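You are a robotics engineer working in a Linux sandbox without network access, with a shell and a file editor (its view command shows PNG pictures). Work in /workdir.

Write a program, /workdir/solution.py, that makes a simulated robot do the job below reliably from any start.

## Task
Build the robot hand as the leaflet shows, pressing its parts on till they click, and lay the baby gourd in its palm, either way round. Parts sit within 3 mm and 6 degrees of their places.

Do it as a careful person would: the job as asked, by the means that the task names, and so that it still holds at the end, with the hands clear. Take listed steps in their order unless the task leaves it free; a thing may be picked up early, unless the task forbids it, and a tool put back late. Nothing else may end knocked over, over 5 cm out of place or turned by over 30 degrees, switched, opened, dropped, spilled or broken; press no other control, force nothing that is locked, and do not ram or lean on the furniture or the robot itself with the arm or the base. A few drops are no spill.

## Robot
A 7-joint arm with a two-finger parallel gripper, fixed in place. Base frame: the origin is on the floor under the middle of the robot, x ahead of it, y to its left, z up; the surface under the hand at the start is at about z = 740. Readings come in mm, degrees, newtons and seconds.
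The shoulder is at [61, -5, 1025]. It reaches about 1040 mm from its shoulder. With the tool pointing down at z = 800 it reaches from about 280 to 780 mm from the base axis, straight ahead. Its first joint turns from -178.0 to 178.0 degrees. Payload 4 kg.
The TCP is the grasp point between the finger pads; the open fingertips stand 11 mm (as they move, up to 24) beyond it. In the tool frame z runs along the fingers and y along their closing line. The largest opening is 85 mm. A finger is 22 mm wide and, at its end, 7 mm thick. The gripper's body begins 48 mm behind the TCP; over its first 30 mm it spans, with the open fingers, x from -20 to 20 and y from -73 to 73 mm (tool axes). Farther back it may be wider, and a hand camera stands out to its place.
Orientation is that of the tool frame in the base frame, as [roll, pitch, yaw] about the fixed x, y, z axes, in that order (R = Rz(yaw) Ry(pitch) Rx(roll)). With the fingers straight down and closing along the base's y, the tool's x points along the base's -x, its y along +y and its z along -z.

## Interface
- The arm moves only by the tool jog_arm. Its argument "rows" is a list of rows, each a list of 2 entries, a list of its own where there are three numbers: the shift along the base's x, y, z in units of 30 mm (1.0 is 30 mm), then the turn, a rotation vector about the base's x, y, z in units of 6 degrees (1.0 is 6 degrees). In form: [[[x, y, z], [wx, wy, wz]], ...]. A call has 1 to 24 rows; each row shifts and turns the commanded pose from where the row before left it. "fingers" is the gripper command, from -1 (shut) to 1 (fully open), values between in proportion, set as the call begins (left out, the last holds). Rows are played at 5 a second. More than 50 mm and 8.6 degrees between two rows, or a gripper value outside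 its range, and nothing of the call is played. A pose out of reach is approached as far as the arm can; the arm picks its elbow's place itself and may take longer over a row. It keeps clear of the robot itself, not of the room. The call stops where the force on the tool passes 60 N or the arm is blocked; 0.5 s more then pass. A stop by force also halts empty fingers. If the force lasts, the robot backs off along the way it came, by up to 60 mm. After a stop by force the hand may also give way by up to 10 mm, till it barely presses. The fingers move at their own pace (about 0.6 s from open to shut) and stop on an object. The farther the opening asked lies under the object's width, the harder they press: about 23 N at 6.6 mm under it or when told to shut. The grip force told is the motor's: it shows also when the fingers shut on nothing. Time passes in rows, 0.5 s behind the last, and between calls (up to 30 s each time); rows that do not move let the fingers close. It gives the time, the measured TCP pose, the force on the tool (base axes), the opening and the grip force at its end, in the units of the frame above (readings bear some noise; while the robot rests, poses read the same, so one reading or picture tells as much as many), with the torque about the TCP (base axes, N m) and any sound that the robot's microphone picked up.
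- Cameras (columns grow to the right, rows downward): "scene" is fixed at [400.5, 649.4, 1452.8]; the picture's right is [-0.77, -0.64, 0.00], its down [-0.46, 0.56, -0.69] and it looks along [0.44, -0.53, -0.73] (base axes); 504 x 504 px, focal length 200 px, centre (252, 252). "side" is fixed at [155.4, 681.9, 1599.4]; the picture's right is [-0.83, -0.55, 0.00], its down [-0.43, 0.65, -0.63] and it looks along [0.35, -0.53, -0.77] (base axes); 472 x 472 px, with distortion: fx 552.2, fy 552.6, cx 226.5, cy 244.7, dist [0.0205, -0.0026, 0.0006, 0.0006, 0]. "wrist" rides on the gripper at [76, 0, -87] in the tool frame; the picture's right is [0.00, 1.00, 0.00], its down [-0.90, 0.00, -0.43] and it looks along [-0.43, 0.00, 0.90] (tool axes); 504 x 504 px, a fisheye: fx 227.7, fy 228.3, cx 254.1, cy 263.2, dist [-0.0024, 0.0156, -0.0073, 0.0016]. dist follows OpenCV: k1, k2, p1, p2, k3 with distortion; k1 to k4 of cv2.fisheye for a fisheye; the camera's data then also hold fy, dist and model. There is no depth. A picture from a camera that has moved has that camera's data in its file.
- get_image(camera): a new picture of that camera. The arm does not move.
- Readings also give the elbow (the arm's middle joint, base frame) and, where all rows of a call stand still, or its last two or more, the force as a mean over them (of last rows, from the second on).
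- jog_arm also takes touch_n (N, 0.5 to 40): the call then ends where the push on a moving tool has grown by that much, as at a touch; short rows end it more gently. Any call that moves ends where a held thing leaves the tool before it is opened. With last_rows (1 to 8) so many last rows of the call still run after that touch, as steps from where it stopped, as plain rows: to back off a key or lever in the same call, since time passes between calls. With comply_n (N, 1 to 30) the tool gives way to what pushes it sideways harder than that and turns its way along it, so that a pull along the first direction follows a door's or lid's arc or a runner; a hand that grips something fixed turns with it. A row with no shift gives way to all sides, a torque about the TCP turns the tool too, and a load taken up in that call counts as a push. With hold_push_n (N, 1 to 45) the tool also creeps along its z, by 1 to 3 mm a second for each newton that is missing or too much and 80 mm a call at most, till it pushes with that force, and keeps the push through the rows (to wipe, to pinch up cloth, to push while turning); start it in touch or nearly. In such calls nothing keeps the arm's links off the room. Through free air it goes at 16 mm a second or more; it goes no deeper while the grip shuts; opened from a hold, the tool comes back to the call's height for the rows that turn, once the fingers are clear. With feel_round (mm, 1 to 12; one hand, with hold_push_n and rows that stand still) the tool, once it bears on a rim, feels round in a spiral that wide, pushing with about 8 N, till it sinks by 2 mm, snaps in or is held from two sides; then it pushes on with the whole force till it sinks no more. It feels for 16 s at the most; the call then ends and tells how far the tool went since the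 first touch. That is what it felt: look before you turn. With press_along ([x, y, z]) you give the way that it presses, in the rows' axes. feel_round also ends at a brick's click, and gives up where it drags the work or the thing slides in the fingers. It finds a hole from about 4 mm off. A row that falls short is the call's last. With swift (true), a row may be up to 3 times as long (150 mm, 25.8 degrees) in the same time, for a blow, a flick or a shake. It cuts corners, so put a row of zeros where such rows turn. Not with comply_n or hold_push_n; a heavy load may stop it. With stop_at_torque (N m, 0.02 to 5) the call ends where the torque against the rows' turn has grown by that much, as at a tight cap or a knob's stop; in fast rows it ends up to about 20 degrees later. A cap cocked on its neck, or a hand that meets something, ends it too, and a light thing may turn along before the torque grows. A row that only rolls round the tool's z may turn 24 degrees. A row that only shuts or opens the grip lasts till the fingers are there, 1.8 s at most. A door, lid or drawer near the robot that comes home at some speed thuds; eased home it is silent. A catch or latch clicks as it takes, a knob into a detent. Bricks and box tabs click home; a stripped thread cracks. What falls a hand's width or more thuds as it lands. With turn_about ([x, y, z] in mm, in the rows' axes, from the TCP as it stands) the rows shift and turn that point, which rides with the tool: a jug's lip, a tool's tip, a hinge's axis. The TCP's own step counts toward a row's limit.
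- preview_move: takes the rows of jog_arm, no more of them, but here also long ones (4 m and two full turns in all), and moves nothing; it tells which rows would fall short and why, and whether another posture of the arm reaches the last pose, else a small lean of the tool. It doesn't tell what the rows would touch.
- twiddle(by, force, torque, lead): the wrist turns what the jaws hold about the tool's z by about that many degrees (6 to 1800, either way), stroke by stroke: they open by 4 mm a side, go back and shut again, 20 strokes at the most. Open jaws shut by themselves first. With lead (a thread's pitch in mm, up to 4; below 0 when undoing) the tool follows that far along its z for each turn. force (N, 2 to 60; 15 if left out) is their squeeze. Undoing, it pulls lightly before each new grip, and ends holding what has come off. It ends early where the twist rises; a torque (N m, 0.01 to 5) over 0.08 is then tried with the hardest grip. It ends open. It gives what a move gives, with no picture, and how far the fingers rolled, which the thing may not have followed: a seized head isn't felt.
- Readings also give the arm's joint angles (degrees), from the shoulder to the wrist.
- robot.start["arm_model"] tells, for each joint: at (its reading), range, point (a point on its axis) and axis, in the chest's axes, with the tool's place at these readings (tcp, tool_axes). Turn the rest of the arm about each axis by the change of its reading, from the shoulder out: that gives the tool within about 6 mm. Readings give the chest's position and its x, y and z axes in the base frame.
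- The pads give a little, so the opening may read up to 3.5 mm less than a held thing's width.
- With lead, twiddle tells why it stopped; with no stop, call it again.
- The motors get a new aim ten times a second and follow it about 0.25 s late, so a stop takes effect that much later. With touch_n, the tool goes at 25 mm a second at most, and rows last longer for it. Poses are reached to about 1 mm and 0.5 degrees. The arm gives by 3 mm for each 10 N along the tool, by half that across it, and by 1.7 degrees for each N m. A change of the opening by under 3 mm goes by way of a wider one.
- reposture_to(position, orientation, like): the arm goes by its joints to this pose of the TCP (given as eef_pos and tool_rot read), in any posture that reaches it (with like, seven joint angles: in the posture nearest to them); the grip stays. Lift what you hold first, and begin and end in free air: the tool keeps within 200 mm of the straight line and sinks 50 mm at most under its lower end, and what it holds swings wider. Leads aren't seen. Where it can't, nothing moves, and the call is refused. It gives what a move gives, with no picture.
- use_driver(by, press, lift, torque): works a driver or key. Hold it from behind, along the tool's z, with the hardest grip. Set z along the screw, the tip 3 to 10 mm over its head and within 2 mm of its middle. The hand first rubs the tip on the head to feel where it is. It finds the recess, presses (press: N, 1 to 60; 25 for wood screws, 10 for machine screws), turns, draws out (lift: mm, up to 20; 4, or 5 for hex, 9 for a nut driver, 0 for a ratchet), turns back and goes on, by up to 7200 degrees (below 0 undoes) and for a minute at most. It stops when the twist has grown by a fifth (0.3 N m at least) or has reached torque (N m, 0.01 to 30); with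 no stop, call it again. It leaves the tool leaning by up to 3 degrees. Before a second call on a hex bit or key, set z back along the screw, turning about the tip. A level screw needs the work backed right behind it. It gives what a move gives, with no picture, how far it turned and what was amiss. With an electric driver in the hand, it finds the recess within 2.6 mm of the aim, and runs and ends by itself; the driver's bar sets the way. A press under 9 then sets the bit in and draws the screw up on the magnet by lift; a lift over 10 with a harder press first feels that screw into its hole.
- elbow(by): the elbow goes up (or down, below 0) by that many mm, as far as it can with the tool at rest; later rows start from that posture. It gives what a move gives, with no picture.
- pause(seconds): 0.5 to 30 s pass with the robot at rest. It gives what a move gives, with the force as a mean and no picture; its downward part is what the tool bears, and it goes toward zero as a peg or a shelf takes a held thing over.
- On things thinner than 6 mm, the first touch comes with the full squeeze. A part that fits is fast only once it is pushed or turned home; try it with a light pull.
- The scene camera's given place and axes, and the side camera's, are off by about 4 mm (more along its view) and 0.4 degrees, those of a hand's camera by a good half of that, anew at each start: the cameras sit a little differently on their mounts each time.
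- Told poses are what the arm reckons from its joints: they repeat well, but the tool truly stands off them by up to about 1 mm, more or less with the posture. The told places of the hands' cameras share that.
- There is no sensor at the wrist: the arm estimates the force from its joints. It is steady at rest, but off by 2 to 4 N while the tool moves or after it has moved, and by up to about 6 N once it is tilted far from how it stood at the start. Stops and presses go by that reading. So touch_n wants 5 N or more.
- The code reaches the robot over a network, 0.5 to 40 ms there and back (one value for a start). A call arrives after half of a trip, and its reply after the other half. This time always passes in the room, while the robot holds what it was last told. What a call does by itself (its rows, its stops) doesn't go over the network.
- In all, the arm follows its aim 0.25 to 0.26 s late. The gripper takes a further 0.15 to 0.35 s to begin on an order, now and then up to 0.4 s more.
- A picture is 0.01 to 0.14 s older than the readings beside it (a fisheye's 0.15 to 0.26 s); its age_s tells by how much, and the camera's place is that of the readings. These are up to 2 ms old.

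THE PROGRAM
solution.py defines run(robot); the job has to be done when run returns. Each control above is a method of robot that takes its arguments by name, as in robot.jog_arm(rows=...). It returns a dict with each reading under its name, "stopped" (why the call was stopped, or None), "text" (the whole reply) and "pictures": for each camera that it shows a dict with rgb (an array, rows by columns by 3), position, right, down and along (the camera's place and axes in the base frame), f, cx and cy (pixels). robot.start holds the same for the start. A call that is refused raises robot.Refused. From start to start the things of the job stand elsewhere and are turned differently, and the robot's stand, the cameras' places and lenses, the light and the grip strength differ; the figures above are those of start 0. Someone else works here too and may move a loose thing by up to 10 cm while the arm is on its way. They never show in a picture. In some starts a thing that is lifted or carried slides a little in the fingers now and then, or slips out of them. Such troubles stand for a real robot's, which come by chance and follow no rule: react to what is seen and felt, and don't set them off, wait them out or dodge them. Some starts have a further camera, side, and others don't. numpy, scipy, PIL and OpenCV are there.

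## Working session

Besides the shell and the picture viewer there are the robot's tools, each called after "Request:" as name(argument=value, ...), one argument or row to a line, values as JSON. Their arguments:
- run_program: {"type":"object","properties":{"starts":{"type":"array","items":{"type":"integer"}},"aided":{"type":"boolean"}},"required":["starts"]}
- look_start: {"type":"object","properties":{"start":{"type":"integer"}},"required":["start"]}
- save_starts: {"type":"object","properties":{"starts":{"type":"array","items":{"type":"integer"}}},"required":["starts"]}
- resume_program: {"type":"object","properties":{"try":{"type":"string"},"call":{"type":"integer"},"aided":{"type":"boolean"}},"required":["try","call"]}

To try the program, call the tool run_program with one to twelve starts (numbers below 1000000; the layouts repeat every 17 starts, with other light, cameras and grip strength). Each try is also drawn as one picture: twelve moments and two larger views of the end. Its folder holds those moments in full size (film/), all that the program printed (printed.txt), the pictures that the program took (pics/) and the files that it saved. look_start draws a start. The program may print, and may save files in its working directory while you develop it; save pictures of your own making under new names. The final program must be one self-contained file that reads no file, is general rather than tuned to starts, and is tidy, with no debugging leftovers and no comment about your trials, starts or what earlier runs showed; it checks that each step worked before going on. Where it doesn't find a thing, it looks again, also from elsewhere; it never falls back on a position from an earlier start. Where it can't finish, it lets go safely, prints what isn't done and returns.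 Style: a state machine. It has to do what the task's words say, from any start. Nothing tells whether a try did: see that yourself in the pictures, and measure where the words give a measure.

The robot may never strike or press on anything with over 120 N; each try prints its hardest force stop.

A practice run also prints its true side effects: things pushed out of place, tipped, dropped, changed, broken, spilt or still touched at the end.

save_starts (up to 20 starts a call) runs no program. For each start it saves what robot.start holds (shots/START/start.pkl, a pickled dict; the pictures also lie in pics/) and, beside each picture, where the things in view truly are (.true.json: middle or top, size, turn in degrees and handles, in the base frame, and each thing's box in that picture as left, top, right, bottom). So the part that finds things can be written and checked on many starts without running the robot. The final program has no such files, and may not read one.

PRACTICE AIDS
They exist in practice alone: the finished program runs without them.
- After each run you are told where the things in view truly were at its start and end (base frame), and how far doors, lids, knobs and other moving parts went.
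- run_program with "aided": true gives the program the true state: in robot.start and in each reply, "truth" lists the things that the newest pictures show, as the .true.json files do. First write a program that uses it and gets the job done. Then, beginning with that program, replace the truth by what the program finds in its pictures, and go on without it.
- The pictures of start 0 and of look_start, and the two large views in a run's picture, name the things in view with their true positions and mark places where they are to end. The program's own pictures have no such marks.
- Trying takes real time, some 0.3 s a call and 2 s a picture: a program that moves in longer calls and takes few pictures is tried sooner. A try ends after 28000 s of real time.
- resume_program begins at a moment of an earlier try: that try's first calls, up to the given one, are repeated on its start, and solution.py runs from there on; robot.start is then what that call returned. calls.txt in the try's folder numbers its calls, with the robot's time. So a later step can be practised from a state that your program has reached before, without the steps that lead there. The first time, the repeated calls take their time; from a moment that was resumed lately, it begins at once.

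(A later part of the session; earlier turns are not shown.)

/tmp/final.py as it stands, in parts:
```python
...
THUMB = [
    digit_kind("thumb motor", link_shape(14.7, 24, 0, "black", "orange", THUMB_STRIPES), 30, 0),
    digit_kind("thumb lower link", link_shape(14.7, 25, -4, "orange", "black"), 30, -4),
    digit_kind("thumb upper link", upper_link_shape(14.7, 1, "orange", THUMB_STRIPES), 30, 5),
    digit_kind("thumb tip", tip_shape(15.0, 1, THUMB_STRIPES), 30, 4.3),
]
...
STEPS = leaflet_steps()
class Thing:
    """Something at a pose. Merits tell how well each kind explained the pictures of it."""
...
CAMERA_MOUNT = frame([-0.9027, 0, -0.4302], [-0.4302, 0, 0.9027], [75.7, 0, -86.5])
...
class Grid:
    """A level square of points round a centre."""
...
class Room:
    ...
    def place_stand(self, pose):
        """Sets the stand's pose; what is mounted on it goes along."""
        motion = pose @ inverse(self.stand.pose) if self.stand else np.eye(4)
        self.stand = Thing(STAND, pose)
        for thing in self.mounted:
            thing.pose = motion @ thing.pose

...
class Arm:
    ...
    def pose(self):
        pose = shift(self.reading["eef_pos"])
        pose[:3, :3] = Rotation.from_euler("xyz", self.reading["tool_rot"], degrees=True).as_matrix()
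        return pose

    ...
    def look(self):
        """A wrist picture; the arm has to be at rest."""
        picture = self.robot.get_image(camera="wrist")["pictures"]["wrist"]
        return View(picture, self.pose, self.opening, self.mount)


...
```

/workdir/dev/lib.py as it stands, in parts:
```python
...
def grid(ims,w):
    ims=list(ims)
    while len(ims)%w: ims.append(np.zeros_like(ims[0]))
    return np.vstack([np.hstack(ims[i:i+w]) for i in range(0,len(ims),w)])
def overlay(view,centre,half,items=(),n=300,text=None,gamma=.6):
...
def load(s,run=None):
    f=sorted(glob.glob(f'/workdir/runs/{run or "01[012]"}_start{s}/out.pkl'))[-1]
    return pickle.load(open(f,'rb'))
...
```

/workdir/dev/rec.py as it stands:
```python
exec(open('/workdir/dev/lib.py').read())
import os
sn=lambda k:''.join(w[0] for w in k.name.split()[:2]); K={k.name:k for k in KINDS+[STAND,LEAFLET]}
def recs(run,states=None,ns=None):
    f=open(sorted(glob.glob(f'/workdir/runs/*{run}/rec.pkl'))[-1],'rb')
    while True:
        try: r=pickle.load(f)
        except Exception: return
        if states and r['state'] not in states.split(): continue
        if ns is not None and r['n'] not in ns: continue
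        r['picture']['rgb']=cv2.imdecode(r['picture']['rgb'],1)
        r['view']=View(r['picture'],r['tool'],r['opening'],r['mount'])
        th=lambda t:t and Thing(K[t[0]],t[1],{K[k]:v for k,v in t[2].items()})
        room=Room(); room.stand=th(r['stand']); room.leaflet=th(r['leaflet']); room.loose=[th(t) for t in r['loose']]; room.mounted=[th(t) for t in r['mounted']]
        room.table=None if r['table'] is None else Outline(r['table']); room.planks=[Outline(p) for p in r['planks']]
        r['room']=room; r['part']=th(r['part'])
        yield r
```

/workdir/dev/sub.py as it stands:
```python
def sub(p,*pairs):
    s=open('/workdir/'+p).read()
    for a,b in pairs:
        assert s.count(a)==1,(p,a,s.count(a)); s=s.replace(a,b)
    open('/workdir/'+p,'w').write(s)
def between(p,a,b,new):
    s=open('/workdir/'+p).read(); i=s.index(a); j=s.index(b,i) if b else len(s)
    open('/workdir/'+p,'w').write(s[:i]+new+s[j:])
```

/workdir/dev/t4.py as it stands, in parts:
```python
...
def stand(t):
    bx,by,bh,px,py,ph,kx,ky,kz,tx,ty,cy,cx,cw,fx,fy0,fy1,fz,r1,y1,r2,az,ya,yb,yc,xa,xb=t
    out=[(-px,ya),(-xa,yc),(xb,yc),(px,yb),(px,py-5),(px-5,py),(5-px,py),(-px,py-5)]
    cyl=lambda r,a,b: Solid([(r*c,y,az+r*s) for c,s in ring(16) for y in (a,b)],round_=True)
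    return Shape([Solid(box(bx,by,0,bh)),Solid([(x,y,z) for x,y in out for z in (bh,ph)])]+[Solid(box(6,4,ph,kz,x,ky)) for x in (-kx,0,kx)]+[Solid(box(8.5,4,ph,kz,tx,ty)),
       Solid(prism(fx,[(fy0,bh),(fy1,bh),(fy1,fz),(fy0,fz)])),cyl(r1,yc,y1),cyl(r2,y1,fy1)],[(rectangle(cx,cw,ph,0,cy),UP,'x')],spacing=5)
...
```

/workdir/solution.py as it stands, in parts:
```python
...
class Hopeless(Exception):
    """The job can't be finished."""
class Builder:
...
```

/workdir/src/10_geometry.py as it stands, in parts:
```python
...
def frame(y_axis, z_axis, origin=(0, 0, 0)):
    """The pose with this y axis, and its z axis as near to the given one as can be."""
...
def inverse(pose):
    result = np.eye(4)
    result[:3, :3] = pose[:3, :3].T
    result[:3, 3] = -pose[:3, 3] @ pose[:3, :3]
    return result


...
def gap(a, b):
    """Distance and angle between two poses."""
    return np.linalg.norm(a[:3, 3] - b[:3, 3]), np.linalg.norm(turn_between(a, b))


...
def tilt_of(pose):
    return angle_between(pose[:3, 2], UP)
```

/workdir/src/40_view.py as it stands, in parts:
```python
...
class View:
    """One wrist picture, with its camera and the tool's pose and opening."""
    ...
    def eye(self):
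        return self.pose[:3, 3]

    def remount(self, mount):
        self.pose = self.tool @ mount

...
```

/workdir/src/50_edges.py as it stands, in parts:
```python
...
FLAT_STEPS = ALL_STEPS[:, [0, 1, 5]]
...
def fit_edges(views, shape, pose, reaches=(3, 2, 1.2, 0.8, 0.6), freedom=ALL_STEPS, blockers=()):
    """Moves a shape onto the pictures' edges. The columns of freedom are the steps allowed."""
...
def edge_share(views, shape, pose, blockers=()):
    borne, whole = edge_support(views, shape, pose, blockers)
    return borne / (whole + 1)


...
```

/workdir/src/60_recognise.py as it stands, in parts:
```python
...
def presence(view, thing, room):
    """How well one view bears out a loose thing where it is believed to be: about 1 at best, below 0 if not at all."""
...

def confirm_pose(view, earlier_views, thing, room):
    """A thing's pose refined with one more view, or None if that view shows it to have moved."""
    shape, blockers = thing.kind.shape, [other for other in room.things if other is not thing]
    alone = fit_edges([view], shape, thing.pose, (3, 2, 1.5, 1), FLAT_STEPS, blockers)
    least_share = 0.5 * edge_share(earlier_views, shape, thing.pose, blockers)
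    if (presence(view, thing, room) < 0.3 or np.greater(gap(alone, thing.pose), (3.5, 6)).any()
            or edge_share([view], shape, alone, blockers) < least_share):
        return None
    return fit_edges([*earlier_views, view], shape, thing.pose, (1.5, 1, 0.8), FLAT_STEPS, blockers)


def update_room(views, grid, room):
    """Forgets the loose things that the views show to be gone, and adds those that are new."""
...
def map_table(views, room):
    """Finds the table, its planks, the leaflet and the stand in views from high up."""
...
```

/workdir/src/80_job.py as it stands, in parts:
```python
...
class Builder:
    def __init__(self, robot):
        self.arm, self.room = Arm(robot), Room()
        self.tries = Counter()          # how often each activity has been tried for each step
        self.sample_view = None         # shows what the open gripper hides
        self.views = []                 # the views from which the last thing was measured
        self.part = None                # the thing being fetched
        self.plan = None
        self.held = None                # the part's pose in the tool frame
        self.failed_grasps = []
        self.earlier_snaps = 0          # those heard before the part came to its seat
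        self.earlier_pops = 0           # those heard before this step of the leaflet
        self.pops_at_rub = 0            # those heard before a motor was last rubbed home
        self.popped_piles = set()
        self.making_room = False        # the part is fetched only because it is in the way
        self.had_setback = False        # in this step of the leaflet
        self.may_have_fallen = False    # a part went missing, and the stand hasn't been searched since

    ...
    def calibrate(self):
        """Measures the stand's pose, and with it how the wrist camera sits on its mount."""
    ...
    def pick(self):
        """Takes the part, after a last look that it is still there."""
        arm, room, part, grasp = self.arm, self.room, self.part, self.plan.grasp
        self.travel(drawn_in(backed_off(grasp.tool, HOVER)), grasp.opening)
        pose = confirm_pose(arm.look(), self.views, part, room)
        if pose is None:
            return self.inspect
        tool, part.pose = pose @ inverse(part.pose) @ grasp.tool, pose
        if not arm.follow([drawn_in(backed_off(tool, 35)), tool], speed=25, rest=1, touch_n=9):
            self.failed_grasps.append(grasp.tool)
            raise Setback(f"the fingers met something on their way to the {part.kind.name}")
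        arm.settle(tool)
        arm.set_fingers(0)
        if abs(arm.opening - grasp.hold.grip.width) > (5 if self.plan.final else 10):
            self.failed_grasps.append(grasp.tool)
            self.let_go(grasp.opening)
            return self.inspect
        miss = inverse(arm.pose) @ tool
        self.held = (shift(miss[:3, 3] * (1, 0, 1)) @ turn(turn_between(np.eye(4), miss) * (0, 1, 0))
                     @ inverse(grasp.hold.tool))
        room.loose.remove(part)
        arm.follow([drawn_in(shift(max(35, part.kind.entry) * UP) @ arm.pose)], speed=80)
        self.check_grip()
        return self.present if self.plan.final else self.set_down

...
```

View /tmp/o.png

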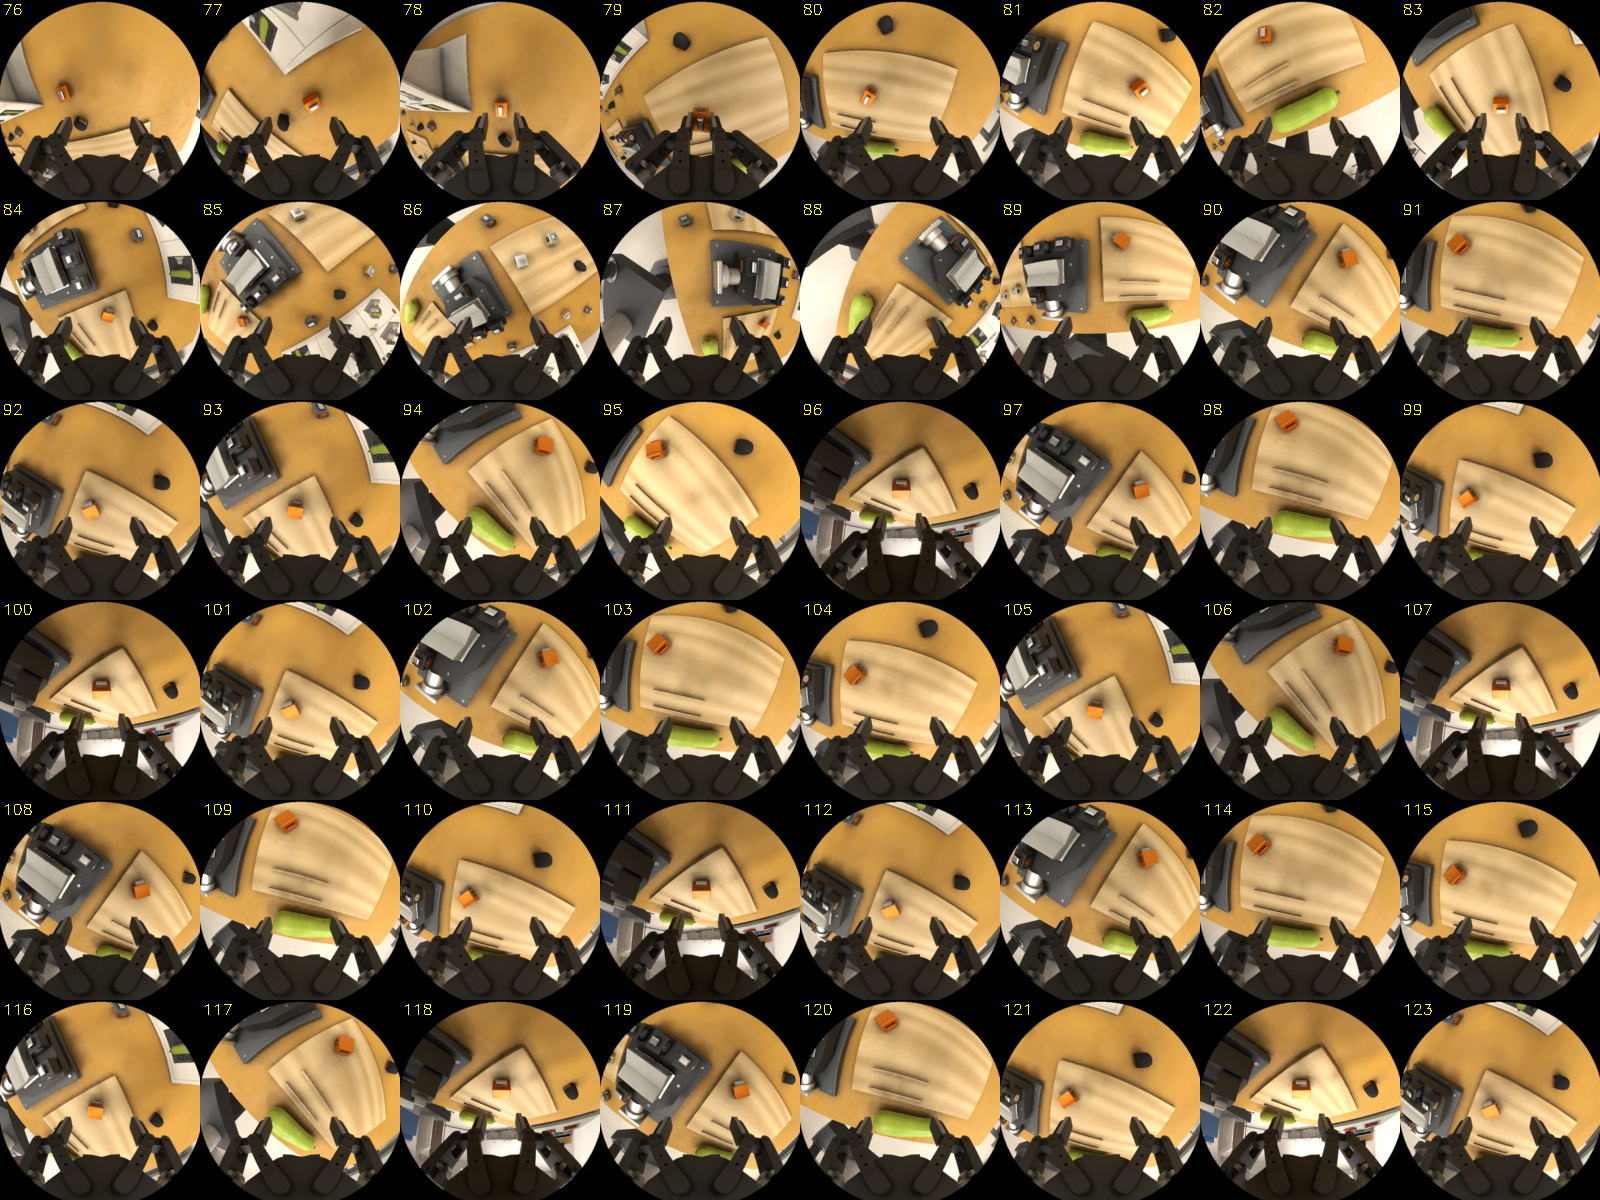

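```bash
cd /workdir && export OMP_NUM_THREADS=1 OPENBLAS_NUM_THREADS=1 && cat src/40_view.py && grep -n "def look" -A16 src/72_arm.py && cat runs/042_start34012/pics/$(ls runs/042_start34012/pics | grep wrist.json | head -1); ls runs/042_start34012/pics | head
```

```text
# ---------------------------------------------------------------------------
# Pictures
# ---------------------------------------------------------------------------

def lookup(image, pixels):
    """Bilinear samples of an image at an array of (column, row) places."""
    grid = np.ascontiguousarray(pixels, np.float32).reshape(len(pixels), -1, 2)
    values = cv2.remap(image, grid, None, cv2.INTER_LINEAR)
    return values.reshape(pixels.shape[:-1] + image.shape[2:])


def ramp(value, start, end):
    return np.clip((value - start) / (end - start), 0, 1)


def log_colours(tones):
    """Brightness, red over green and green over blue, as logarithms."""
    red, green, blue = np.moveaxis(np.log(tones + 8), -1, 0)
    return np.stack([green, red - green, green - blue], -1)


TABLE_HUE = np.array([0.35, 0.76])
TABLE, WOOD, BLACK, GREY, LIGHT, ORANGE, GREEN = range(7)


def colour_classes(colours):
    """Shares of the seven classes above, from log colours relative to the table's."""
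    greyness = np.maximum(colours[..., 2] / -0.6, 0)
    redness = colours[..., 1] + 0.25 * greyness
    shade = colours[..., 0] - 0.5 * greyness
    orange, green = ramp(redness, 0.08, 0.18), ramp(redness, -0.08, -0.18)
    plain = 1 - orange - green
    dark, black = plain * ramp(shade, -0.55, -0.8), plain * ramp(shade, -1.0, -1.3)
    light = (plain - dark) * ramp(greyness, 0.68, 0.85)
    wood = (plain - dark - light) * ramp(greyness, 0.2, 0.36)
    return np.stack([plain - dark - light - wood, wood, black, dark - black, light, orange, green], -1)


class View:
    """One wrist picture, with its camera and the tool's pose and opening."""

    def __init__(self, picture, tool, opening, mount):
        self.rgb = np.asarray(picture["rgb"])
        self.focal = np.array([picture["f"], picture.get("fy", picture["f"])])
        self.middle = np.array([picture["cx"], picture["cy"]]) - 0.5
        self.fisheye = picture.get("model") == "fisheye"
        self.dist = np.array(picture.get("dist", np.zeros(4)), float)
        self.tool, self.opening, self.pose = tool, opening, tool @ mount
        self.tones = cv2.GaussianBlur(self.rgb.astype(np.float32), None, 0.7)
        self.usable = self._usable_pixels()
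        self.table_colour = self._table_colour()

    @property
    def eye(self):
        return self.pose[:3, 3]

    def remount(self, mount):
        self.pose = self.tool @ mount

    def project(self, points):
        local = (points - self.eye) @ self.pose[:3, :3]
        across = np.hypot(local[..., 0], local[..., 1]) + 1e-9
        k = self.dist
        if self.fisheye:
            r = np.arctan2(across, local[..., 2])
            s = np.minimum(r * r, 2.0)
            r = r * (1 + s * (k[0] + s * (k[1] + s * (k[2] + s * k[3]))))
        else:
            r = across / np.maximum(local[..., 2], 1.0)
            s = np.minimum(r * r, 2.0)
            r = r * (1 + s * (k[0] + s * k[1]))
        return local[..., :2] * (r / across)[..., None] * self.focal + self.middle

    def shows(self, points):
        return lookup(self.usable, self.project(points)) > 254

    def classes(self, points):
        """The colour classes seen at the points; all zero where the picture doesn't show them."""
        pixels = self.project(points)
        colours = log_colours(lookup(self.tones, pixels)) - self.table_colour
        return colour_classes(colours) * (lookup(self.usable, pixels) > 254)[..., None]

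    def _table_colour(self):
        colours = log_colours(self.tones[::4, ::4][self.usable[::4, ::4] > 0])
        table = colours[(abs(colours[:, 1:] - TABLE_HUE) < (0.1, 0.16)).all(1)]
        return np.median(table, 0) if len(table) > 50 else np.float32([np.median(colours[:, 0]), *TABLE_HUE])

    def _usable_pixels(self):
        mask = np.full(self.rgb.shape[:2], 255, np.uint8)
        if self.fisheye:
            rows, columns = np.indices(mask.shape)
            mask[np.hypot(columns - self.middle[0], rows - self.middle[1]) > 1.09 * self.focal[0]] = 0
        for solid in finger_solids(round(self.opening)) + [PALM_SOLID]:
            rim = np.vstack([np.linspace(a, b, 5) for a, b, _, _ in solid.edges()])
            pixels = self.project(apply(self.tool, rim)).round().astype(np.int32)
            cv2.fillConvexPoly(mask, cv2.convexHull(pixels), 0)
        return cv2.erode(mask, np.ones((9, 9), np.uint8), borderValue=0)


111:    def look(self):
112-        """A wrist picture; the arm has to be at rest."""
113-        picture = self.robot.get_image(camera="wrist")["pictures"]["wrist"]
114-        return View(picture, self.pose, self.opening, self.mount)
115-
116-
{"position": [73.3, 434.4, 1101.0], "right": [-0.0015, 1.0, 0.001], "down": [0.9024, 0.001, 0.431], "along": [0.431, 0.0016, -0.9024], "f": 227.7, "cx": 254.1, "cy": 263.2, "fy": 228.3, "dist": [-0.0024, 0.0156, -0.0073, 0.0016], "model": "fisheye", "age_s": 0.189}000_scene.json
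000_scene.png
000_side.json
000_side.png
000_wrist.json
000_wrist.png
005_wrist.json
005_wrist.png
007_wrist.json
007_wrist.png
```

```bash
cd /workdir && export OMP_NUM_THREADS=1 OPENBLAS_NUM_THREADS=1 && cat > dev/fin.py <<'E'
exec(open('/workdir/dev/rec.py').read())
_r=next(recs('039_start1715'))
TOLD=inverse(_r['tool'])@frame(_r['picture']['down'],_r['picture']['along'],_r['picture']['position'])
class Run:
    """Views and the room from the pictures of a run of the final file."""
    def __init__(s,name):
        s.fs=sorted(glob.glob(f'/workdir/runs/{name}/pics/*_wrist.json'),key=lambda f:int(os.path.basename(f).split('_')[0]))
        s.mount=CAMERA_MOUNT; s.room=room=Room()
        vs=[s.V(i) for i in range(1,5)]; map_table(vs,room)
        s.mount,pose=calibrate([s.V(i) for i in range(5,9)],room.stand.pose)
        for v in vs: v.remount(s.mount)
        map_table(vs,room); room.place_stand(pose)
    def V(s,i,opening=85):
        d=json.load(open(s.fs[i])); d['rgb']=cv2.imread(s.fs[i][:-4]+'png')[...,::-1].copy()
        return View(d,frame(d['down'],d['along'],d['position'])@inverse(TOLD),opening,s.mount)
    def mount_upto(s,n): s.room.mounted=[Thing(t.kind,s.room.stand.pose@t.seat,step=t) for t in STEPS[:n]]
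E
cat > dev/t24.py <<'E'
exec(open('/workdir/dev/fin.py').read())
R=Run('042_start34012'); room=R.room; R.mount_upto(7); print([s.kind.name for s in STEPS[:8]],room.stand.pose[:3,3])
room.tumbled.add(THUMB[1]); ims=[]
place=None
for ids,h in (([93,94,95],96),([97,98,99],100),([104,105,106],107),([108,109,110],111)):
    vs=[R.V(i) for i in ids]; room.loose=[]
    found=update_room(vs,Grid(room.stand.centre if place is None else place,260 if place is None else 190,4.0),room)
    t=[t for t in found if t.kind in THUMB[:3]][0]; place=t.centre
    v=R.V(h,50); shape=t.kind.shape; bl=[o for o in room.things if o is not t]
    alone=fit_edges([v],shape,t.pose,(3,2,1.5,1),FLAT_STEPS,bl)
    print(t.kind.name,t.centre,round(tilt_of(t.pose)),t.certain,{sn(k):int(m) for k,m in t.merits.items()},'pres',round(presence(v,t,room),2),'gap',np.array(gap(alone,t.pose)),'share',round(edge_share(vs,shape,t.pose,bl),2),round(edge_share([v],shape,alone,bl),2))
    for w in vs+[v]: ims.append(overlay(w,place,35,[(shape,t.pose)],n=300,gamma=1.0,text=str(ids)))
    ims.append(overlay(v,place,35,[],n=300,gamma=.7))
cv2.imwrite('/tmp/o.png',grid(ims,5))
E
python3 dev/t24.py
```

```text
['driver board', 'palm cover', 'palm pad', 'thumb motor', 'finger motor', 'finger motor', 'finger motor', 'thumb lower link'] [307.38 379.65 740.  ]
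thumb lower link [471.62 323.83 761.68] 101 True {'tu': 8, 'tm': 7, 'tt': -40, 'tl': 1486} pres -0.25 gap [1.42 0.24] share 0.63 0.75
thumb lower link [471.63 323.7  761.25] 101 True {'tu': 180, 'tm': 280, 'tl': 1598} pres -0.25 gap [1.17 0.43] share 0.66 0.71
thumb lower link [471.82 323.74 761.46] 101 True {'tu': 11, 'tm': 5, 'tt': -73, 'tl': 1483} pres -0.22 gap [1.4  0.29] share 0.61 0.75
thumb lower link [471.66 323.77 760.76] 101 True {'tm': 276, 'tu': 218, 'tt': 65, 'tl': 1559} pres -0.23 gap [0.46 0.17] share 0.64 0.72
```

View /tmp/o.png

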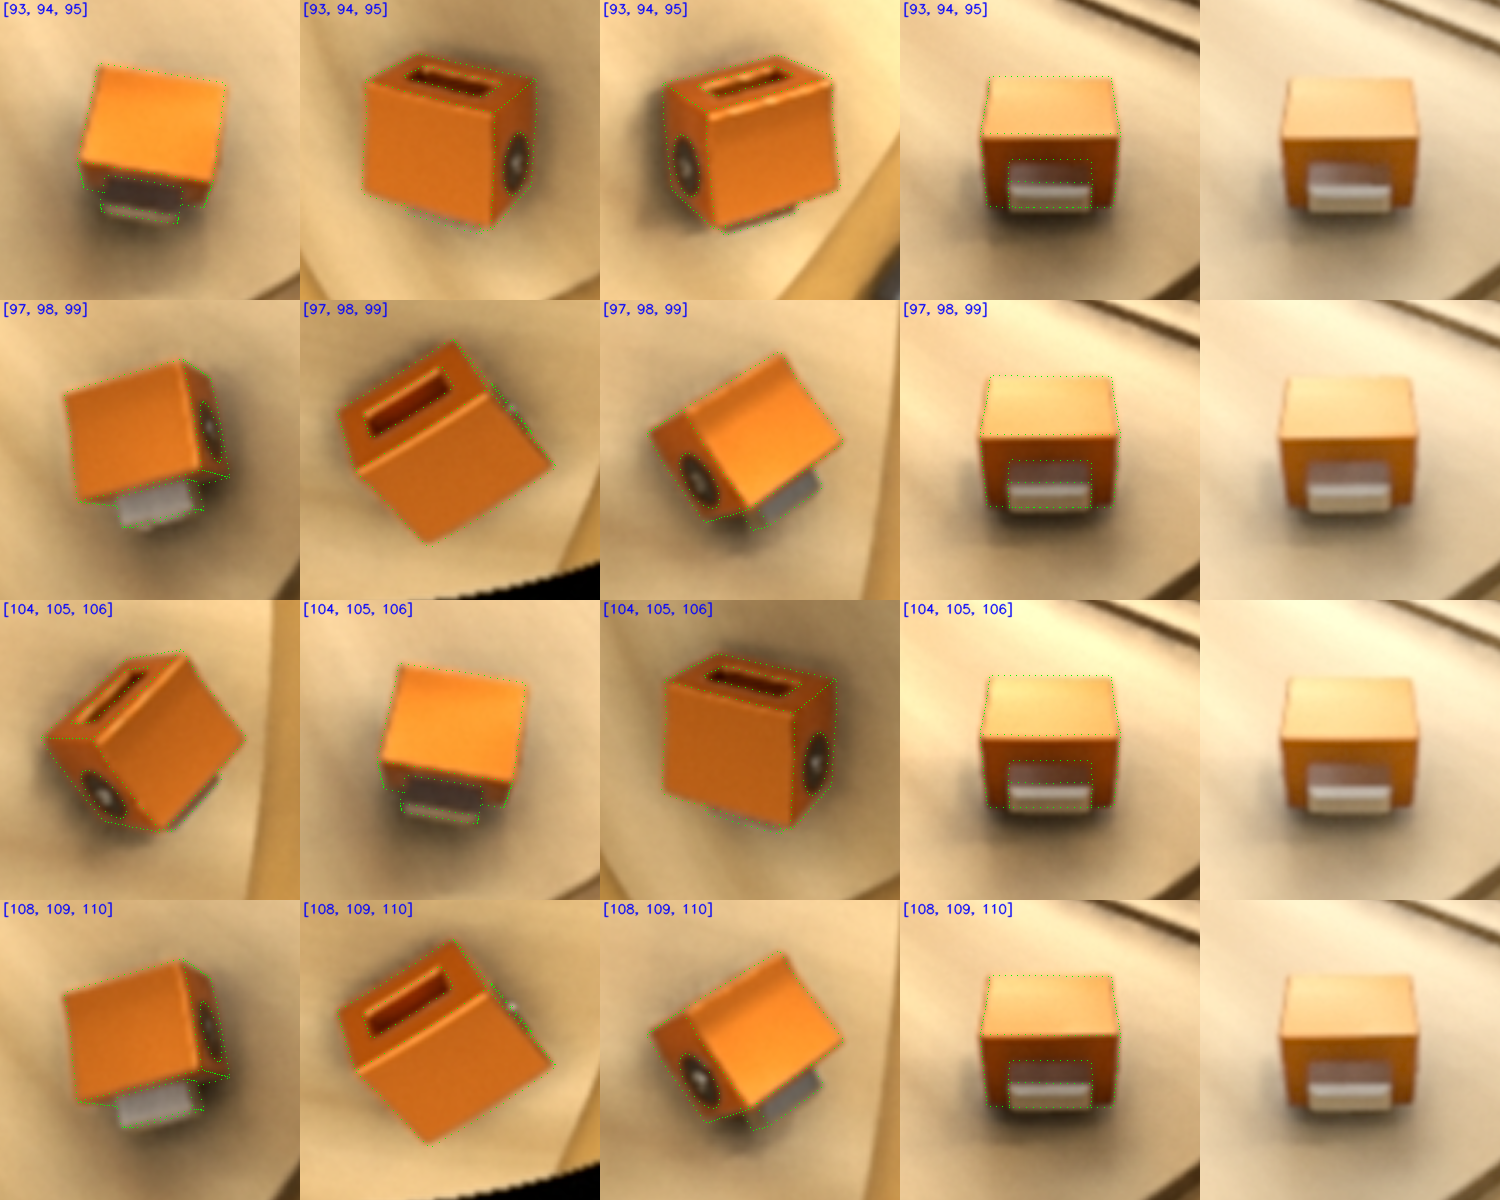

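```bash
cd /workdir && cp -r src src_good_041 && cat > /tmp/e.py <<'E'
exec(open('/workdir/dev/sub.py').read())
sub('/workdir/src/60_recognise.py',
('''def confirm_pose(view, earlier_views, thing, room):
    """A thing's pose refined with one more view, or None if that view shows it to have moved."""
''','''def confirm_pose(view, earlier_views, thing, room):
    """A thing's pose refined with one more view, and whether that view bears out that it hasn't moved."""
'''),
('''    if (presence(view, thing, room) < 0.3 or np.greater(gap(alone, thing.pose), (3.5, 6)).any()
            or edge_share([view], shape, alone, blockers) < least_share):
        return None
    return fit_edges([*earlier_views, view], shape, thing.pose, (1.5, 1, 0.8), FLAT_STEPS, blockers)
''','''    unmoved = (presence(view, thing, room) > 0.3 and np.less(gap(alone, thing.pose), (3.5, 6)).all()
               and edge_share([view], shape, alone, blockers) >= least_share)
    return fit_edges([*earlier_views, view], shape, thing.pose, (1.5, 1, 0.8), FLAT_STEPS, blockers), unmoved
'''))
sub('/workdir/src/80_job.py',
('''        self.failed_grasps = []
        self.earlier_snaps = 0 ''','''        self.failed_grasps = []
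        self.doubted_pose = np.eye(4)   # the last one that a look just before the grip spoke against
        self.earlier_snaps = 0 '''),
('''        """Takes the part, after a last look that it is still there."""
''','''        """Takes the part, after a last look that it is still there.

        Glare can mislead that one look, so it is overruled where a new inspection has shown the part unmoved.
        """
'''),
('''        pose = confirm_pose(arm.look(), self.views, part, room)
        if pose is None:
            return self.inspect
''','''        pose, unmoved = confirm_pose(arm.look(), self.views, part, room)
        doubted_pose, self.doubted_pose = self.doubted_pose, np.eye(4)
        if not unmoved and np.greater(gap(doubted_pose, part.pose), (3, 6)).any():
            self.doubted_pose = part.pose
            return self.inspect
'''))
E
python3 /tmp/e.py; grep -n "reversible" src/*.py; grep -n "def gap" -A6 src/10_geometry.py; cat dev/mk.sh; cat src/75_plan.py
```

```text
src/25_kit.py:103:    def __init__(self, name, shape, grips=(), entry=0.0, reversible=False, clicks=True,
src/25_kit.py:106:        self.reversible, self.clicks, self.rests, self.rocking = reversible, clicks, rests, rocking
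src/25_kit.py:120:    return Kind(name, shape, grips, entry=11, reversible=lean == 0, rests=rests)
src/25_kit.py:123:BOARD = Kind("driver board", board_shape(), entry=25, reversible=True,
src/25_kit.py:127:COVER = Kind("palm cover", cover_shape(), entry=7, reversible=True,
src/25_kit.py:133:PAD = Kind("palm pad", pad_shape(), entry=13, reversible=True, clicks=False,
src/60_recognise.py:92:            for lean in leans for rest in kind.rests for yaw in range(0, 180 if kind.reversible else 360, 15)]
src/60_recognise.py:130:    alike = [thing.pose @ yawed(yaw) for yaw in (0, 180 * thing.kind.reversible)]
src/75_plan.py:102:    yaws = (0, 180) if kind.reversible or kind is GOURD else (0,)
91:def gap(a, b):
92-    """Distance and angle between two poses."""
93-    return np.linalg.norm(a[:3, 3] - b[:3, 3]), np.linalg.norm(turn_between(a, b))
94-
95-
96-def angle_between(a, b):
97-    return np.degrees(np.arccos(np.clip(unit(a) @ unit(b), -1, 1)))
cd /workdir; cat src/*.py dev/tail.py > solution.py; python3 -c "
import importlib.util as u,time; t=time.time(); s=u.spec_from_file_location('s','solution.py'); m=u.module_from_spec(s); s.loader.exec_module(m); print('ok',round(time.time()-t,1))"; rm -rf __pycache__; date
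# ---------------------------------------------------------------------------
# Choosing how to take a part and where to put it
# ---------------------------------------------------------------------------

STEEPEST_TILT = 61.0
HOVER = 50.0
GOURD_SWERVE = 2.0
RUB_GAP = 8.0

# A hold's tool pose is in the part's frame, a grasp's in the base frame. A plan's target is the
# part's pose when it is let go: in the stand's frame if the plan is final, else in the base frame.
Hold = namedtuple("Hold", "grip tool cost")
Grasp = namedtuple("Grasp", "hold tool opening cost")
Plan = namedtuple("Plan", "grasp target final")


@lru_cache(maxsize=None)
def holds_of(kind):
    holds = []
    for grip in kind.grips:
        across = -UP if abs(grip.axis[2]) < 0.9 else (1, 0, 0)
        for side, pitch, depth in itertools.product((1, -1), range(0, 360, 10), grip.depths):
            tool = (frame(side * np.array(grip.axis), across, grip.point) @ turn(0, pitch, 0)
                    @ shift(0, 0, depth - tip_reach(grip.width)))
            holds.append(Hold(grip, tool, grip.cost + 0.25 * (grip.depths[0] - depth)))
    return holds


def points_down(tool):
    return -tool[2, 2] > np.cos(np.radians(STEEPEST_TILT))


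def tool_cost(tool):
    return strain(tool) + (angle_between(tool[:3, 2], -UP) / 35) ** 2 if points_down(tool) else np.inf


def backed_off(tool, distance):
    """The tool moved upward, as steeply as it can go without either finger nearing what is between them."""
    return shift(distance * unit(UP - tool[:3, 1] * tool[2, 1])) @ tool


def room_for_fingers(room, tool, opening, besides):
    """The gripper's least clearance on its way down to a pose; below 0 if it would touch the ground."""
    points = gripper_points(round(opening))
    if room.height_over_ground(apply(tool, points)) < 1.5:
        return -1.0
    least = 12.0
    for distance in (0, 15, 30, HOVER):
        least = room.clearance(apply(backed_off(tool, distance), points), besides, least)
        if least < 0:
            break
    return least


def bites(shape, tool, width):
    """Whether both pads reach well over a part's sides; the tool pose is in the part's frame."""
    patch = np.array([(x, 0, tip_reach(width) - z) for x in (-7.5, -4, 0, 4, 7.5) for z in (3.5, 7, 12)])
    return all(shape.distance(apply(tool, patch + (0, side * (width / 2 - 4), 0)), 1) < 0 for side in (-1, 1))


def fits_round(shape, hold):
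    """Whether the gripper is clear of a part just before it shuts on it."""
    opening, skin = round(hold.grip.width + 4), apply(inverse(hold.tool), shape.skin)
    return (shape.distance(apply(hold.tool, gripper_points(opening)), 2) >= 0.8
            and all(pad.outside(skin).min() > 0 for pad in finger_solids(opening)[:2]))


def grasp_with(room, thing, hold, tool):
    """The best opening with which the fingers get round a thing at this tool pose, if any."""
    shape, width = thing.kind.shape, hold.grip.width
    if (not bites(shape, inverse(thing.pose) @ tool, width) or not fits_round(shape, hold)
            or room.height_over_ground(apply(tool, gripper_points(round(width)))) < 1.5):
        return None
    options = []
    for opening in {min(width + extra, FULL_OPENING) for extra in (8, 14, 22, 30)}:
        own = shape.distance(apply(inverse(thing.pose) @ tool, gripper_points(round(opening))), 6)
        if own > 0.8:
            sideways = (opening - width) / 2 if gap(tool, thing.pose @ hold.tool)[1] < 1 else own
            options.append((min(sideways, 7, room_for_fingers(room, tool, opening, thing)), -opening))
    slack, opening = max(options, default=(0, 0))
    return Grasp(hold, tool, -opening, hold.cost + tool_cost(tool) + 0.4 * (7 - slack)) if slack > 1.5 else None


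def grasps_of(thing):
    """Tool poses that would take a thing, cheapest first. Askew ones turn it as the fingers shut."""
    options = []
    for hold in holds_of(thing.kind):
        square = thing.pose @ hold.tool
        if square[2, 2] > -0.3:
            continue
        skews = [np.zeros(3)] + [angle * axis for axis in (UP, square[:3, 0]) for angle in (-14, 14, -28, 28)]
        for skew in skews:
            tool = nudged(square, np.hstack([0, 0, 0, skew]), apply(thing.pose, hold.grip.point))
            cost = hold.cost + tool_cost(tool) + np.linalg.norm(skew) / 5
            if cost < np.inf:
                options.append((cost, hold, tool))
    return sorted(options, key=lambda option: option[0])


def mountings(room, kind, seat):
    """The holds in which a part can be brought to its seat, each with its cost and the part's pose there."""
    yaws = (0, 180) if kind.reversible or kind is GOURD else (0,)
    rolls = (0, -5, 5, -10, 10, -30, 30) if kind is GOURD else (0,)
    bed = next((thing for thing in room.mounted if thing.kind is PAD), None)
    options = []
    for yaw, roll, hold in itertools.product(yaws, rolls, holds_of(kind)):
        pitch = abs(angle_between(hold.tool[:3, 0], UP) - 90)
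        if hold.grip.cost or hold.cost > 1 or pitch > 22 or hold.tool[2, 2] > 0:
            continue
        target = seat @ yawed(yaw) @ kind.rests[0] @ turn(roll, 0, 0)
        tool = target @ hold.tool
        fingers = apply(tool, gripper_points(round(hold.grip.width + 6)))
        if tool_cost(tool) < np.inf and (slack := room.clearance(fingers, bed, 6)) > 2:
            options.append((hold.cost + tool_cost(tool) + abs(roll) / 8 - 0.6 * slack, hold, target, pitch))
    least_pitch = min((option[3] for option in options), default=0)
    return [option[:3] for option in options if option[3] < least_pitch + 6]


def free_spots(room, thing, count=5):
    """Open, even places within easy reach."""
    spots = Grid(SHOULDER, 640, 20.0).points(TABLE_Z).reshape(-1, 3)
    radius = np.linalg.norm((spots - SHOULDER)[:, :2], axis=1)
    size = thing.kind.shape.radius
    usable = (abs(radius - 500) < 140) & (room.table.outside(spots) < -size - 40)
    for plank in room.planks:
        usable &= (plank.outside(spots) > size + 15) | (plank.outside(spots) < -min(size + 55, 95))
    spots, radius = spots[usable], radius[usable]
    space = np.min([Outline(other.corners[:, :2]).outside(spots) for other in room.things if other is not thing], 0)
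    detour = sum(np.linalg.norm(spots - end.centre, axis=1) for end in (thing, room.stand))
    cost = detour / 400 + abs(radius - 520) / 100 + np.maximum(0, size + 70 - space) / 12
    return spread_out(spots[np.argsort(cost)], 70, count)


def berths(room, thing, rest, onward_holds):
    """Poses in which a thing could be set down and taken up again in one of the holds, with their costs."""
    shape, found = thing.kind.shape, []
    for rank, spot in enumerate(free_spots(room, thing)):
        for yaw in range(0, 360, 20):
            pose = room.lowered(shape, shift(spot) @ yawed(yaw) @ rest @ shift(-shape.centre))
            onward = min((tool_cost(pose @ hold.tool) for hold in onward_holds), default=0)
            if onward < np.inf and room.clearance(apply(pose, shape.skin), thing) > 15:
                found.append((onward + 0.4 * rank, pose))
    return found


def best_berth(room, thing, hold, options):
    ranked = [(cost + tool_cost(pose @ hold.tool), pose) for cost, pose in options]
    for cost, pose in sorted(ranked, key=lambda option: option[0])[:12]:
        if cost < np.inf and all(room_for_fingers(room, pose @ hold.tool, opening, thing) > 8
                                 for opening in (hold.grip.width, release_opening(hold))):
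            return cost, pose
    return np.inf, None


def release_opening(hold):
    return min(hold.grip.width + 20, FULL_OPENING)


def is_among(tool, tools):
    return any(np.less(gap(tool, other), (12, 25)).all() for other in tools)


def plan_mounting(room, thing, options, avoid=()):
    """A way to take a thing straight to its seat."""
    plans = []
    for cost, hold, target in options:
        tool = thing.pose @ hold.tool
        if tool_cost(tool) < 4 and not is_among(tool, avoid) and (grasp := grasp_with(room, thing, hold, tool)):
            plans.append((cost + grasp.cost, Plan(grasp, inverse(room.stand.pose) @ target, True)))
    return min(plans, key=lambda plan: plan[0])[1] if plans else None


def rocking_pose(kind, rest):
    """The nearest pose to a rest from which a part falls the right way up."""
    leans = [turn(side * lean, 0) for lean in np.diag(kind.rocking) for side in (1, -1)]
    return max(leans, key=lambda lean: lean[2, :3] @ rest[2, :3])


def turning_holds(kind, rest):
    """The holds that keep the gripper off the table with the part at that rest and in its rocking pose."""
    def clears(pose, hold):
        tool = pose @ hold.tool
        ground = apply(pose, kind.shape.corners)[:, 2].min()
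        return points_down(tool) and apply(tool, gripper_points(round(hold.grip.width)))[:, 2].min() > ground + 2

    return [hold for hold in holds_of(kind) if clears(rest, hold) and clears(rocking_pose(kind, rest), hold)
            and bites(kind.shape, hold.tool, hold.grip.width) and fits_round(kind.shape, hold)]


def plan_fetching(room, thing, onward_holds, avoid=()):
    """A way to stand a thing upright in the open, or else to lay it there so that it can be stood up next."""
    kind, upright = thing.kind, thing.kind.rests[0]
    options = [option for option in grasps_of(thing) if not is_among(option[2], avoid)]
    rests = sorted(kind.rests, key=lambda rest: -rest[2, :3] @ thing.pose[2, :3])
    aims = [(upright, onward_holds), (upright, ())]
    if rests[0] is not upright:
        aims += [(rocking_pose(kind, rests[0]), ())]
        aims += [(rest, holds) for rest in rests[:2] if (holds := turning_holds(kind, rest))]
    for rest, holds in aims:
        places = berths(room, thing, rest, holds)
        best_cost, best = np.inf, None
        for cost, hold, tool in options:
            if cost > best_cost - 1:
                break
            if points_down(rest @ hold.tool) and (grasp := grasp_with(room, thing, hold, tool)):
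                berth_cost, berth = best_berth(room, thing, hold, places)
                total = berth_cost + max(cost, grasp.cost)
                if total < best_cost:
                    best_cost, best = total, Plan(grasp, berth, False)
        if best:
            return best
    return None


def plan_putting_back(room, thing, grasp, held):
    """A way to set down a thing that is in the fingers: upright if that can be, else as it hangs in them."""
    hold = Hold(grasp.hold.grip, inverse(held), 0)
    for rest in (thing.kind.rests[0], FINGERS_DOWN @ held):
        _, berth = best_berth(room, thing, hold, berths(room, thing, shift(-rest[:3, 3]) @ rest, ()))
        if berth is not None:
            return Plan(grasp._replace(hold=hold), berth, False)
    return None


def side_holds(kind, overlap, heights):
    """Holds from the side, with the pads' corners so far over a part of a digit; shut, if they stand off it."""
    holds = []
    for (grip, across), side, pitch, height in itertools.product(
            (kind.grips[:2], kind.grips[1::-1]), (1, -1), (-46, -38, -30, 30, 38, 46), heights):
        way, reach = np.sign(pitch), tip_reach(grip.width if overlap > 0 else 0)
        middle = frame(side * np.array(grip.axis), -UP, (*grip.point[:2], height))
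        tool = (middle @ shift(way * (overlap - across.width / 2), 0, 0) @ turn(0, pitch, 0)
                @ shift(-way * PAD_HALF_WIDTH, 0, -reach))
        holds.append(Hold(grip, tool, 2 * grip.cost + abs(height - heights[0]) / 4 + (abs(pitch) < 35) * overlap / 7))
    return holds


def plan_nip(room, thing):
    """A way to pinch a mounted part from the side, clear of the parts on top of it."""
    grasps = [grasp_with(room, thing, hold, thing.pose @ hold.tool) for hold in side_holds(thing.kind, 7, (12, 15))
              if tool_cost(thing.pose @ hold.tool) < np.inf]
    return min(filter(None, grasps), key=lambda grasp: grasp.cost, default=None)


def plan_rub(room, thing):
    """A way to bring the shut fingers beside a mounted motor, which sits too low to be pinched from the side."""
    grasps = []
    for hold in side_holds(thing.kind, -RUB_GAP, (20,)):
        tool = thing.pose @ hold.tool
        if tool_cost(tool) < np.inf and (slack := room_for_fingers(room, tool, 0, None)) > 2:
            grasps.append(Grasp(hold, tool, 0, tool_cost(tool) - 0.3 * slack))
    return min(grasps, key=lambda grasp: grasp.cost, default=None)

Traceback (most recent call last):
  File "/tmp/e.py", line 2, in <module>
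    sub('/workdir/src/60_recognise.py',
    ~~~^^^^^^^^^^^^^^^^^^^^^^^^^^^^^^^^
  File "<string>", line 2, in sub
FileNotFoundError: [Errno 2] No such file or directory: '/workdir//workdir/src/60_recognise.py'
```

```bash
cd /workdir && sed -i "s#/workdir/src/#src/#" /tmp/e.py && python3 - <<'E'
s=open('/tmp/e.py').read()
s=s.replace("self.doubted_pose = np.eye(4)   # the last one that a look just before the grip spoke against","self.doubted_places = []        # where, just before the grip, the part seemed to be no more")
s=s.replace('''        doubted_pose, self.doubted_pose = self.doubted_pose, np.eye(4)
        if not unmoved and np.greater(gap(doubted_pose, part.pose), (3, 6)).any():
            self.doubted_pose = part.pose
            return self.inspect
''','''        if not unmoved and all(np.linalg.norm(place - part.centre) > 3 for place in self.doubted_places):
            self.doubted_places.append(part.centre)
            return self.inspect
        self.doubted_places = []
''')
open('/tmp/e.py','w').write(s)
E
python3 /tmp/e.py && diff -r src src_good_041; cat > dev/inject.py <<'E'

_survey=Builder.survey; _tick=Builder.tick_off
def _s(s):
    if not s.room.mounted:
        for st in STEPS[:7]: s.room.mounted.append(Thing(st.kind,s.room.stand.pose@st.seat,step=st))
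        s.arm.snaps=6; s.had_setback=True; s.room.tumbled.add(THUMB[1])
    return _survey(s)
def _t(s):
    _tick(s); raise Hopeless('dev test')
Builder.survey=_s; Builder.tick_off=_t
E
cat src/*.py dev/tail.py dev/inject.py > solution.py
```

```text
diff -r src/60_recognise.py src_good_041/60_recognise.py
191c191
<     """A thing's pose refined with one more view, and whether that view bears out that it hasn't moved."""
---
>     """A thing's pose refined with one more view, or None if that view shows it to have moved."""
195,197c195,198
<     unmoved = (presence(view, thing, room) > 0.3 and np.less(gap(alone, thing.pose), (3.5, 6)).all()
<                and edge_share([view], shape, alone, blockers) >= least_share)
<     return fit_edges([*earlier_views, view], shape, thing.pose, (1.5, 1, 0.8), FLAT_STEPS, blockers), unmoved
---
>     if (presence(view, thing, room) < 0.3 or np.greater(gap(alone, thing.pose), (3.5, 6)).any()
>             or edge_share([view], shape, alone, blockers) < least_share):
>         return None
>     return fit_edges([*earlier_views, view], shape, thing.pose, (1.5, 1, 0.8), FLAT_STEPS, blockers)
diff -r src/80_job.py src_good_041/80_job.py
24d23
<         self.doubted_places = []        # where, just before the grip, the part seemed to be no more
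314,317c313
<         """Takes the part, after a last look that it is still there.
< 
<         Glare can mislead that one look, so it is overruled where a new inspection has shown the part unmoved.
<         """
---
>         """Takes the part, after a last look that it is still there."""
320,322c316,317
<         pose, unmoved = confirm_pose(arm.look(), self.views, part, room)
<         if not unmoved and all(np.linalg.norm(place - part.centre) > 3 for place in self.doubted_places):
<             self.doubted_places.append(part.centre)
---
>         pose = confirm_pose(arm.look(), self.views, part, room)
>         if pose is None:
324d318
<         self.doubted_places = []
```

Request:
resume_program(
  try="042_start34012",
  call=297,
)

```text
start 34012: the program ran to its end; ended at 722 s after 111 calls; force stops 0; side effects: none; picture: runs/043_start34012/film.png
truly, at the start (base frame, mm): robot hand stand middle [307.0, 380.0, 772.0], turned -51.0 degrees; palm pad middle [457.0, 322.0, 760.0], turned 175.0 degrees; baby gourd middle [409.0, 118.0, 763.0], turned -40.0 degrees; driver board middle [523.0, 445.0, 748.0], turned 43.0 degrees; palm cover middle [688.0, 52.0, 749.0], turned -27.0 degrees; finger motor middle [-61.0, 557.0, 756.0], turned 11.0 degrees; finger lower link middle [120.0, 541.0, 765.0], turned 123.0 degrees; finger upper link middle [12.0, 478.0, 755.0], turned -16.0 degrees; finger tip middle [12.0, 587.0, 765.0], turned -173.0 degrees; finger motor middle [347.0, 525.0, 756.0], turned 18.0 degrees; finger lower link middle [301.0, 677.0, 756.0], turned 156.0 degrees; finger upper link middle [265.0, 798.0, 755.0], turned -91.0 degrees; finger tip middle [146.0, 651.0, 765.0], turned 143.0 degrees; finger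 motor middle [-18.0, 678.0, 760.0], turned -168.0 degrees; finger lower link middle [193.0, 481.0, 765.0], turned -60.0 degrees; finger upper link middle [111.0, 394.0, 755.0], turned 54.0 degrees
truly, at the end (base frame, mm): robot hand stand middle [307.0, 380.0, 772.0], turned -51.0 degrees; palm pad middle [324.0, 394.0, 807.0], turned -50.0 degrees; baby gourd middle [409.0, 118.0, 763.0], turned -40.0 degrees; driver board middle [324.0, 394.0, 779.0], turned -51.0 degrees; palm cover middle [324.0, 394.0, 797.0], turned 129.0 degrees; finger motor middle [361.0, 424.0, 808.0], turned -51.0 degrees; finger lower link middle [120.0, 541.0, 765.0], turned 123.0 degrees; finger upper link middle [12.0, 478.0, 755.0], turned -16.0 degrees; finger tip middle [12.0, 587.0, 765.0], turned -173.0 degrees; finger motor middle [334.0, 458.0, 808.0], turned -51.0 degrees; finger lower link middle [301.0, 677.0, 756.0], turned 156.0 degrees; finger upper link middle [265.0, 798.0, 755.0], turned -91.0 degrees; finger tip middle [146.0, 651.0, 765.0], turned 143.0 degrees; finger motor middle [389.0, 390.0, 808.0], turned 129.0 degrees; finger lower link middle [193.0, 481.0, 765.0], turned -60.0 degrees; finger upper link middle [111.0, 394.0, 755.0], turned 54.0 degrees
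Stopped: dev test. Not done: finger lower link, finger lower link, finger lower link, thumb upper link, finger upper link, finger upper link, finger upper link, thumb tip, finger tip, finger tip, finger tip, baby gourd.
left 12 real 629 cpu 31
```

```bash
cd /workdir && grep -v '^      #' runs/043_start34012/log.txt | cut -c1-200; grep -i 'snap\|click\|pop' runs/043_start34012/log.txt | cut -c1-40,150-260; cat dev/odd.sh; cat dev/story.py; bash dev/mk.sh
```

```text
overview [20 left] t=517.4 real=388 cpu=1
calibrate [20 left] t=530.4 real=403 cpu=3
survey [13 left] t=551.0 real=421 cpu=5
   -> 13 [('bg', 406, 121, 2), ('tl', 471, 324, 101), ('tu', 460, 532, 0), ('tt', 631, 331, 0), ('fu', 266, 797, 0), ('ft', 11, 587, 0), ('fu', 111, 394, 0), ('ft', 146, 651, 0), ('ft', 376, 598, 0), 
choose [13 left] t=599.7 real=487 cpu=22
inspect [13 left] t=599.7 real=487 cpu=22
   -> thumb lower link [471.2 324.4 760.9] yaw 5.5 tilt 101.3 [] loose 14
make_plan [13 left] t=625.3 real=509 cpu=24
   -> FETCH axis [1 0 0] holdcost 2.0 tilt 41 skew 0 open 38 cost 4.7 target [498.7 261.5 749.1] tilt 60
pick [13 left] t=625.3 real=510 cpu=25
inspect [13 left] t=633.7 real=518 cpu=25
   -> thumb lower link [470.8 324.4 761. ] yaw 5.2 tilt 101.2 [] loose 14
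make_plan [13 left] t=643.8 real=528 cpu=26
   -> FETCH axis [1 0 0] holdcost 2.0 tilt 41 skew 0 open 38 cost 4.8 target [498.7 261.5 749.1] tilt 60
pick [13 left] t=643.8 real=529 cpu=27
set_down [13 left] t=657.6 real=542 cpu=27
inspect [13 left] t=668.4 real=556 cpu=28
   -> thumb lower link [500.4 259.4 764.9] yaw 40.3 tilt 0.0 [] loose 15
make_plan [13 left] t=678.3 real=567 cpu=30
   -> FINAL axis [1 0 0] holdcost 0.0 tilt 0 skew 0 open 44 cost 0.0 target [273.  380.6 816. ] tilt 0
pick [13 left] t=678.3 real=567 cpu=30
present [13 left] t=693.0 real=576 cpu=30
   -> slip [3.2 2.3]
press [13 left] t=697.0 real=582 cpu=31
push_home [13 left] t=720.7 real=628 cpu=31
give_up [12 left] t=720.7 real=628 cpu=31
      #107 3 {'hold_push_n': 14} 716.2 [l went since the first touch: [0.1, -0.1, -1.0] heard: snap, pop
python3 /workdir/dev/story.py "$@" | sed -E 's/ F\([^)]*\) w[0-9.]*/ F/g; s/OVERVIEW SURVEY/||/; s/\|\| [a-z]{2}[02] F( VERIFY)? //g; s/\|\| ([a-z]{2})[0-9]+ f\([^)]*\) w[0-9.]* \1[02] F( VERIFY)? //g' | cut -c1-700
import sys,re
for f in sys.argv[1:]:
    out=[]; st=None
    for l in open(f+'/log.txt'):
        m=re.match(r'(\w+) \[(\d+) left',l)
        if m:
            if st and m.group(2)!=st[1]: out.append('||')
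            st=m.group(1),m.group(2)
            if st[0] in('recover','put_back','make_room','search_stand','review','overview','survey','verify','give_up'): out.append(st[0].upper())
        if l.startswith('OVERTURN'): out.append('OV')
        if l.startswith('   ->'):
            if st[0]=='inspect':
                m=re.match(r'   -> (\w)\w* (\w).*tilt ([\d.]+)',l); out.append(f'{m.group(1)}{m.group(2)}{float(m.group(3)):.0f}')
            if st[0]=='make_plan':
                m=re.match(r'   -> (\w+).*?tilt (\d+) skew (\d+) open ([\d.]+).*tilt (\d+)',l); out.append(f'{"F" if m.group(1)=="FINAL" else "f"}({m.group(2)}/{m.group(5)}{" s"+m.group(3) if m.group(3)!="0" else ""} o{float(m.group(4)):.0f})')
        if st and st[0]=='pick' and "'fingers': -1.0" in l: out.append('w'+re.search(r' w ([\d.]+)',l).group(1))
    print(f[5:],' '.join(out))
ok 1.1
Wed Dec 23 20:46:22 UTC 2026
```

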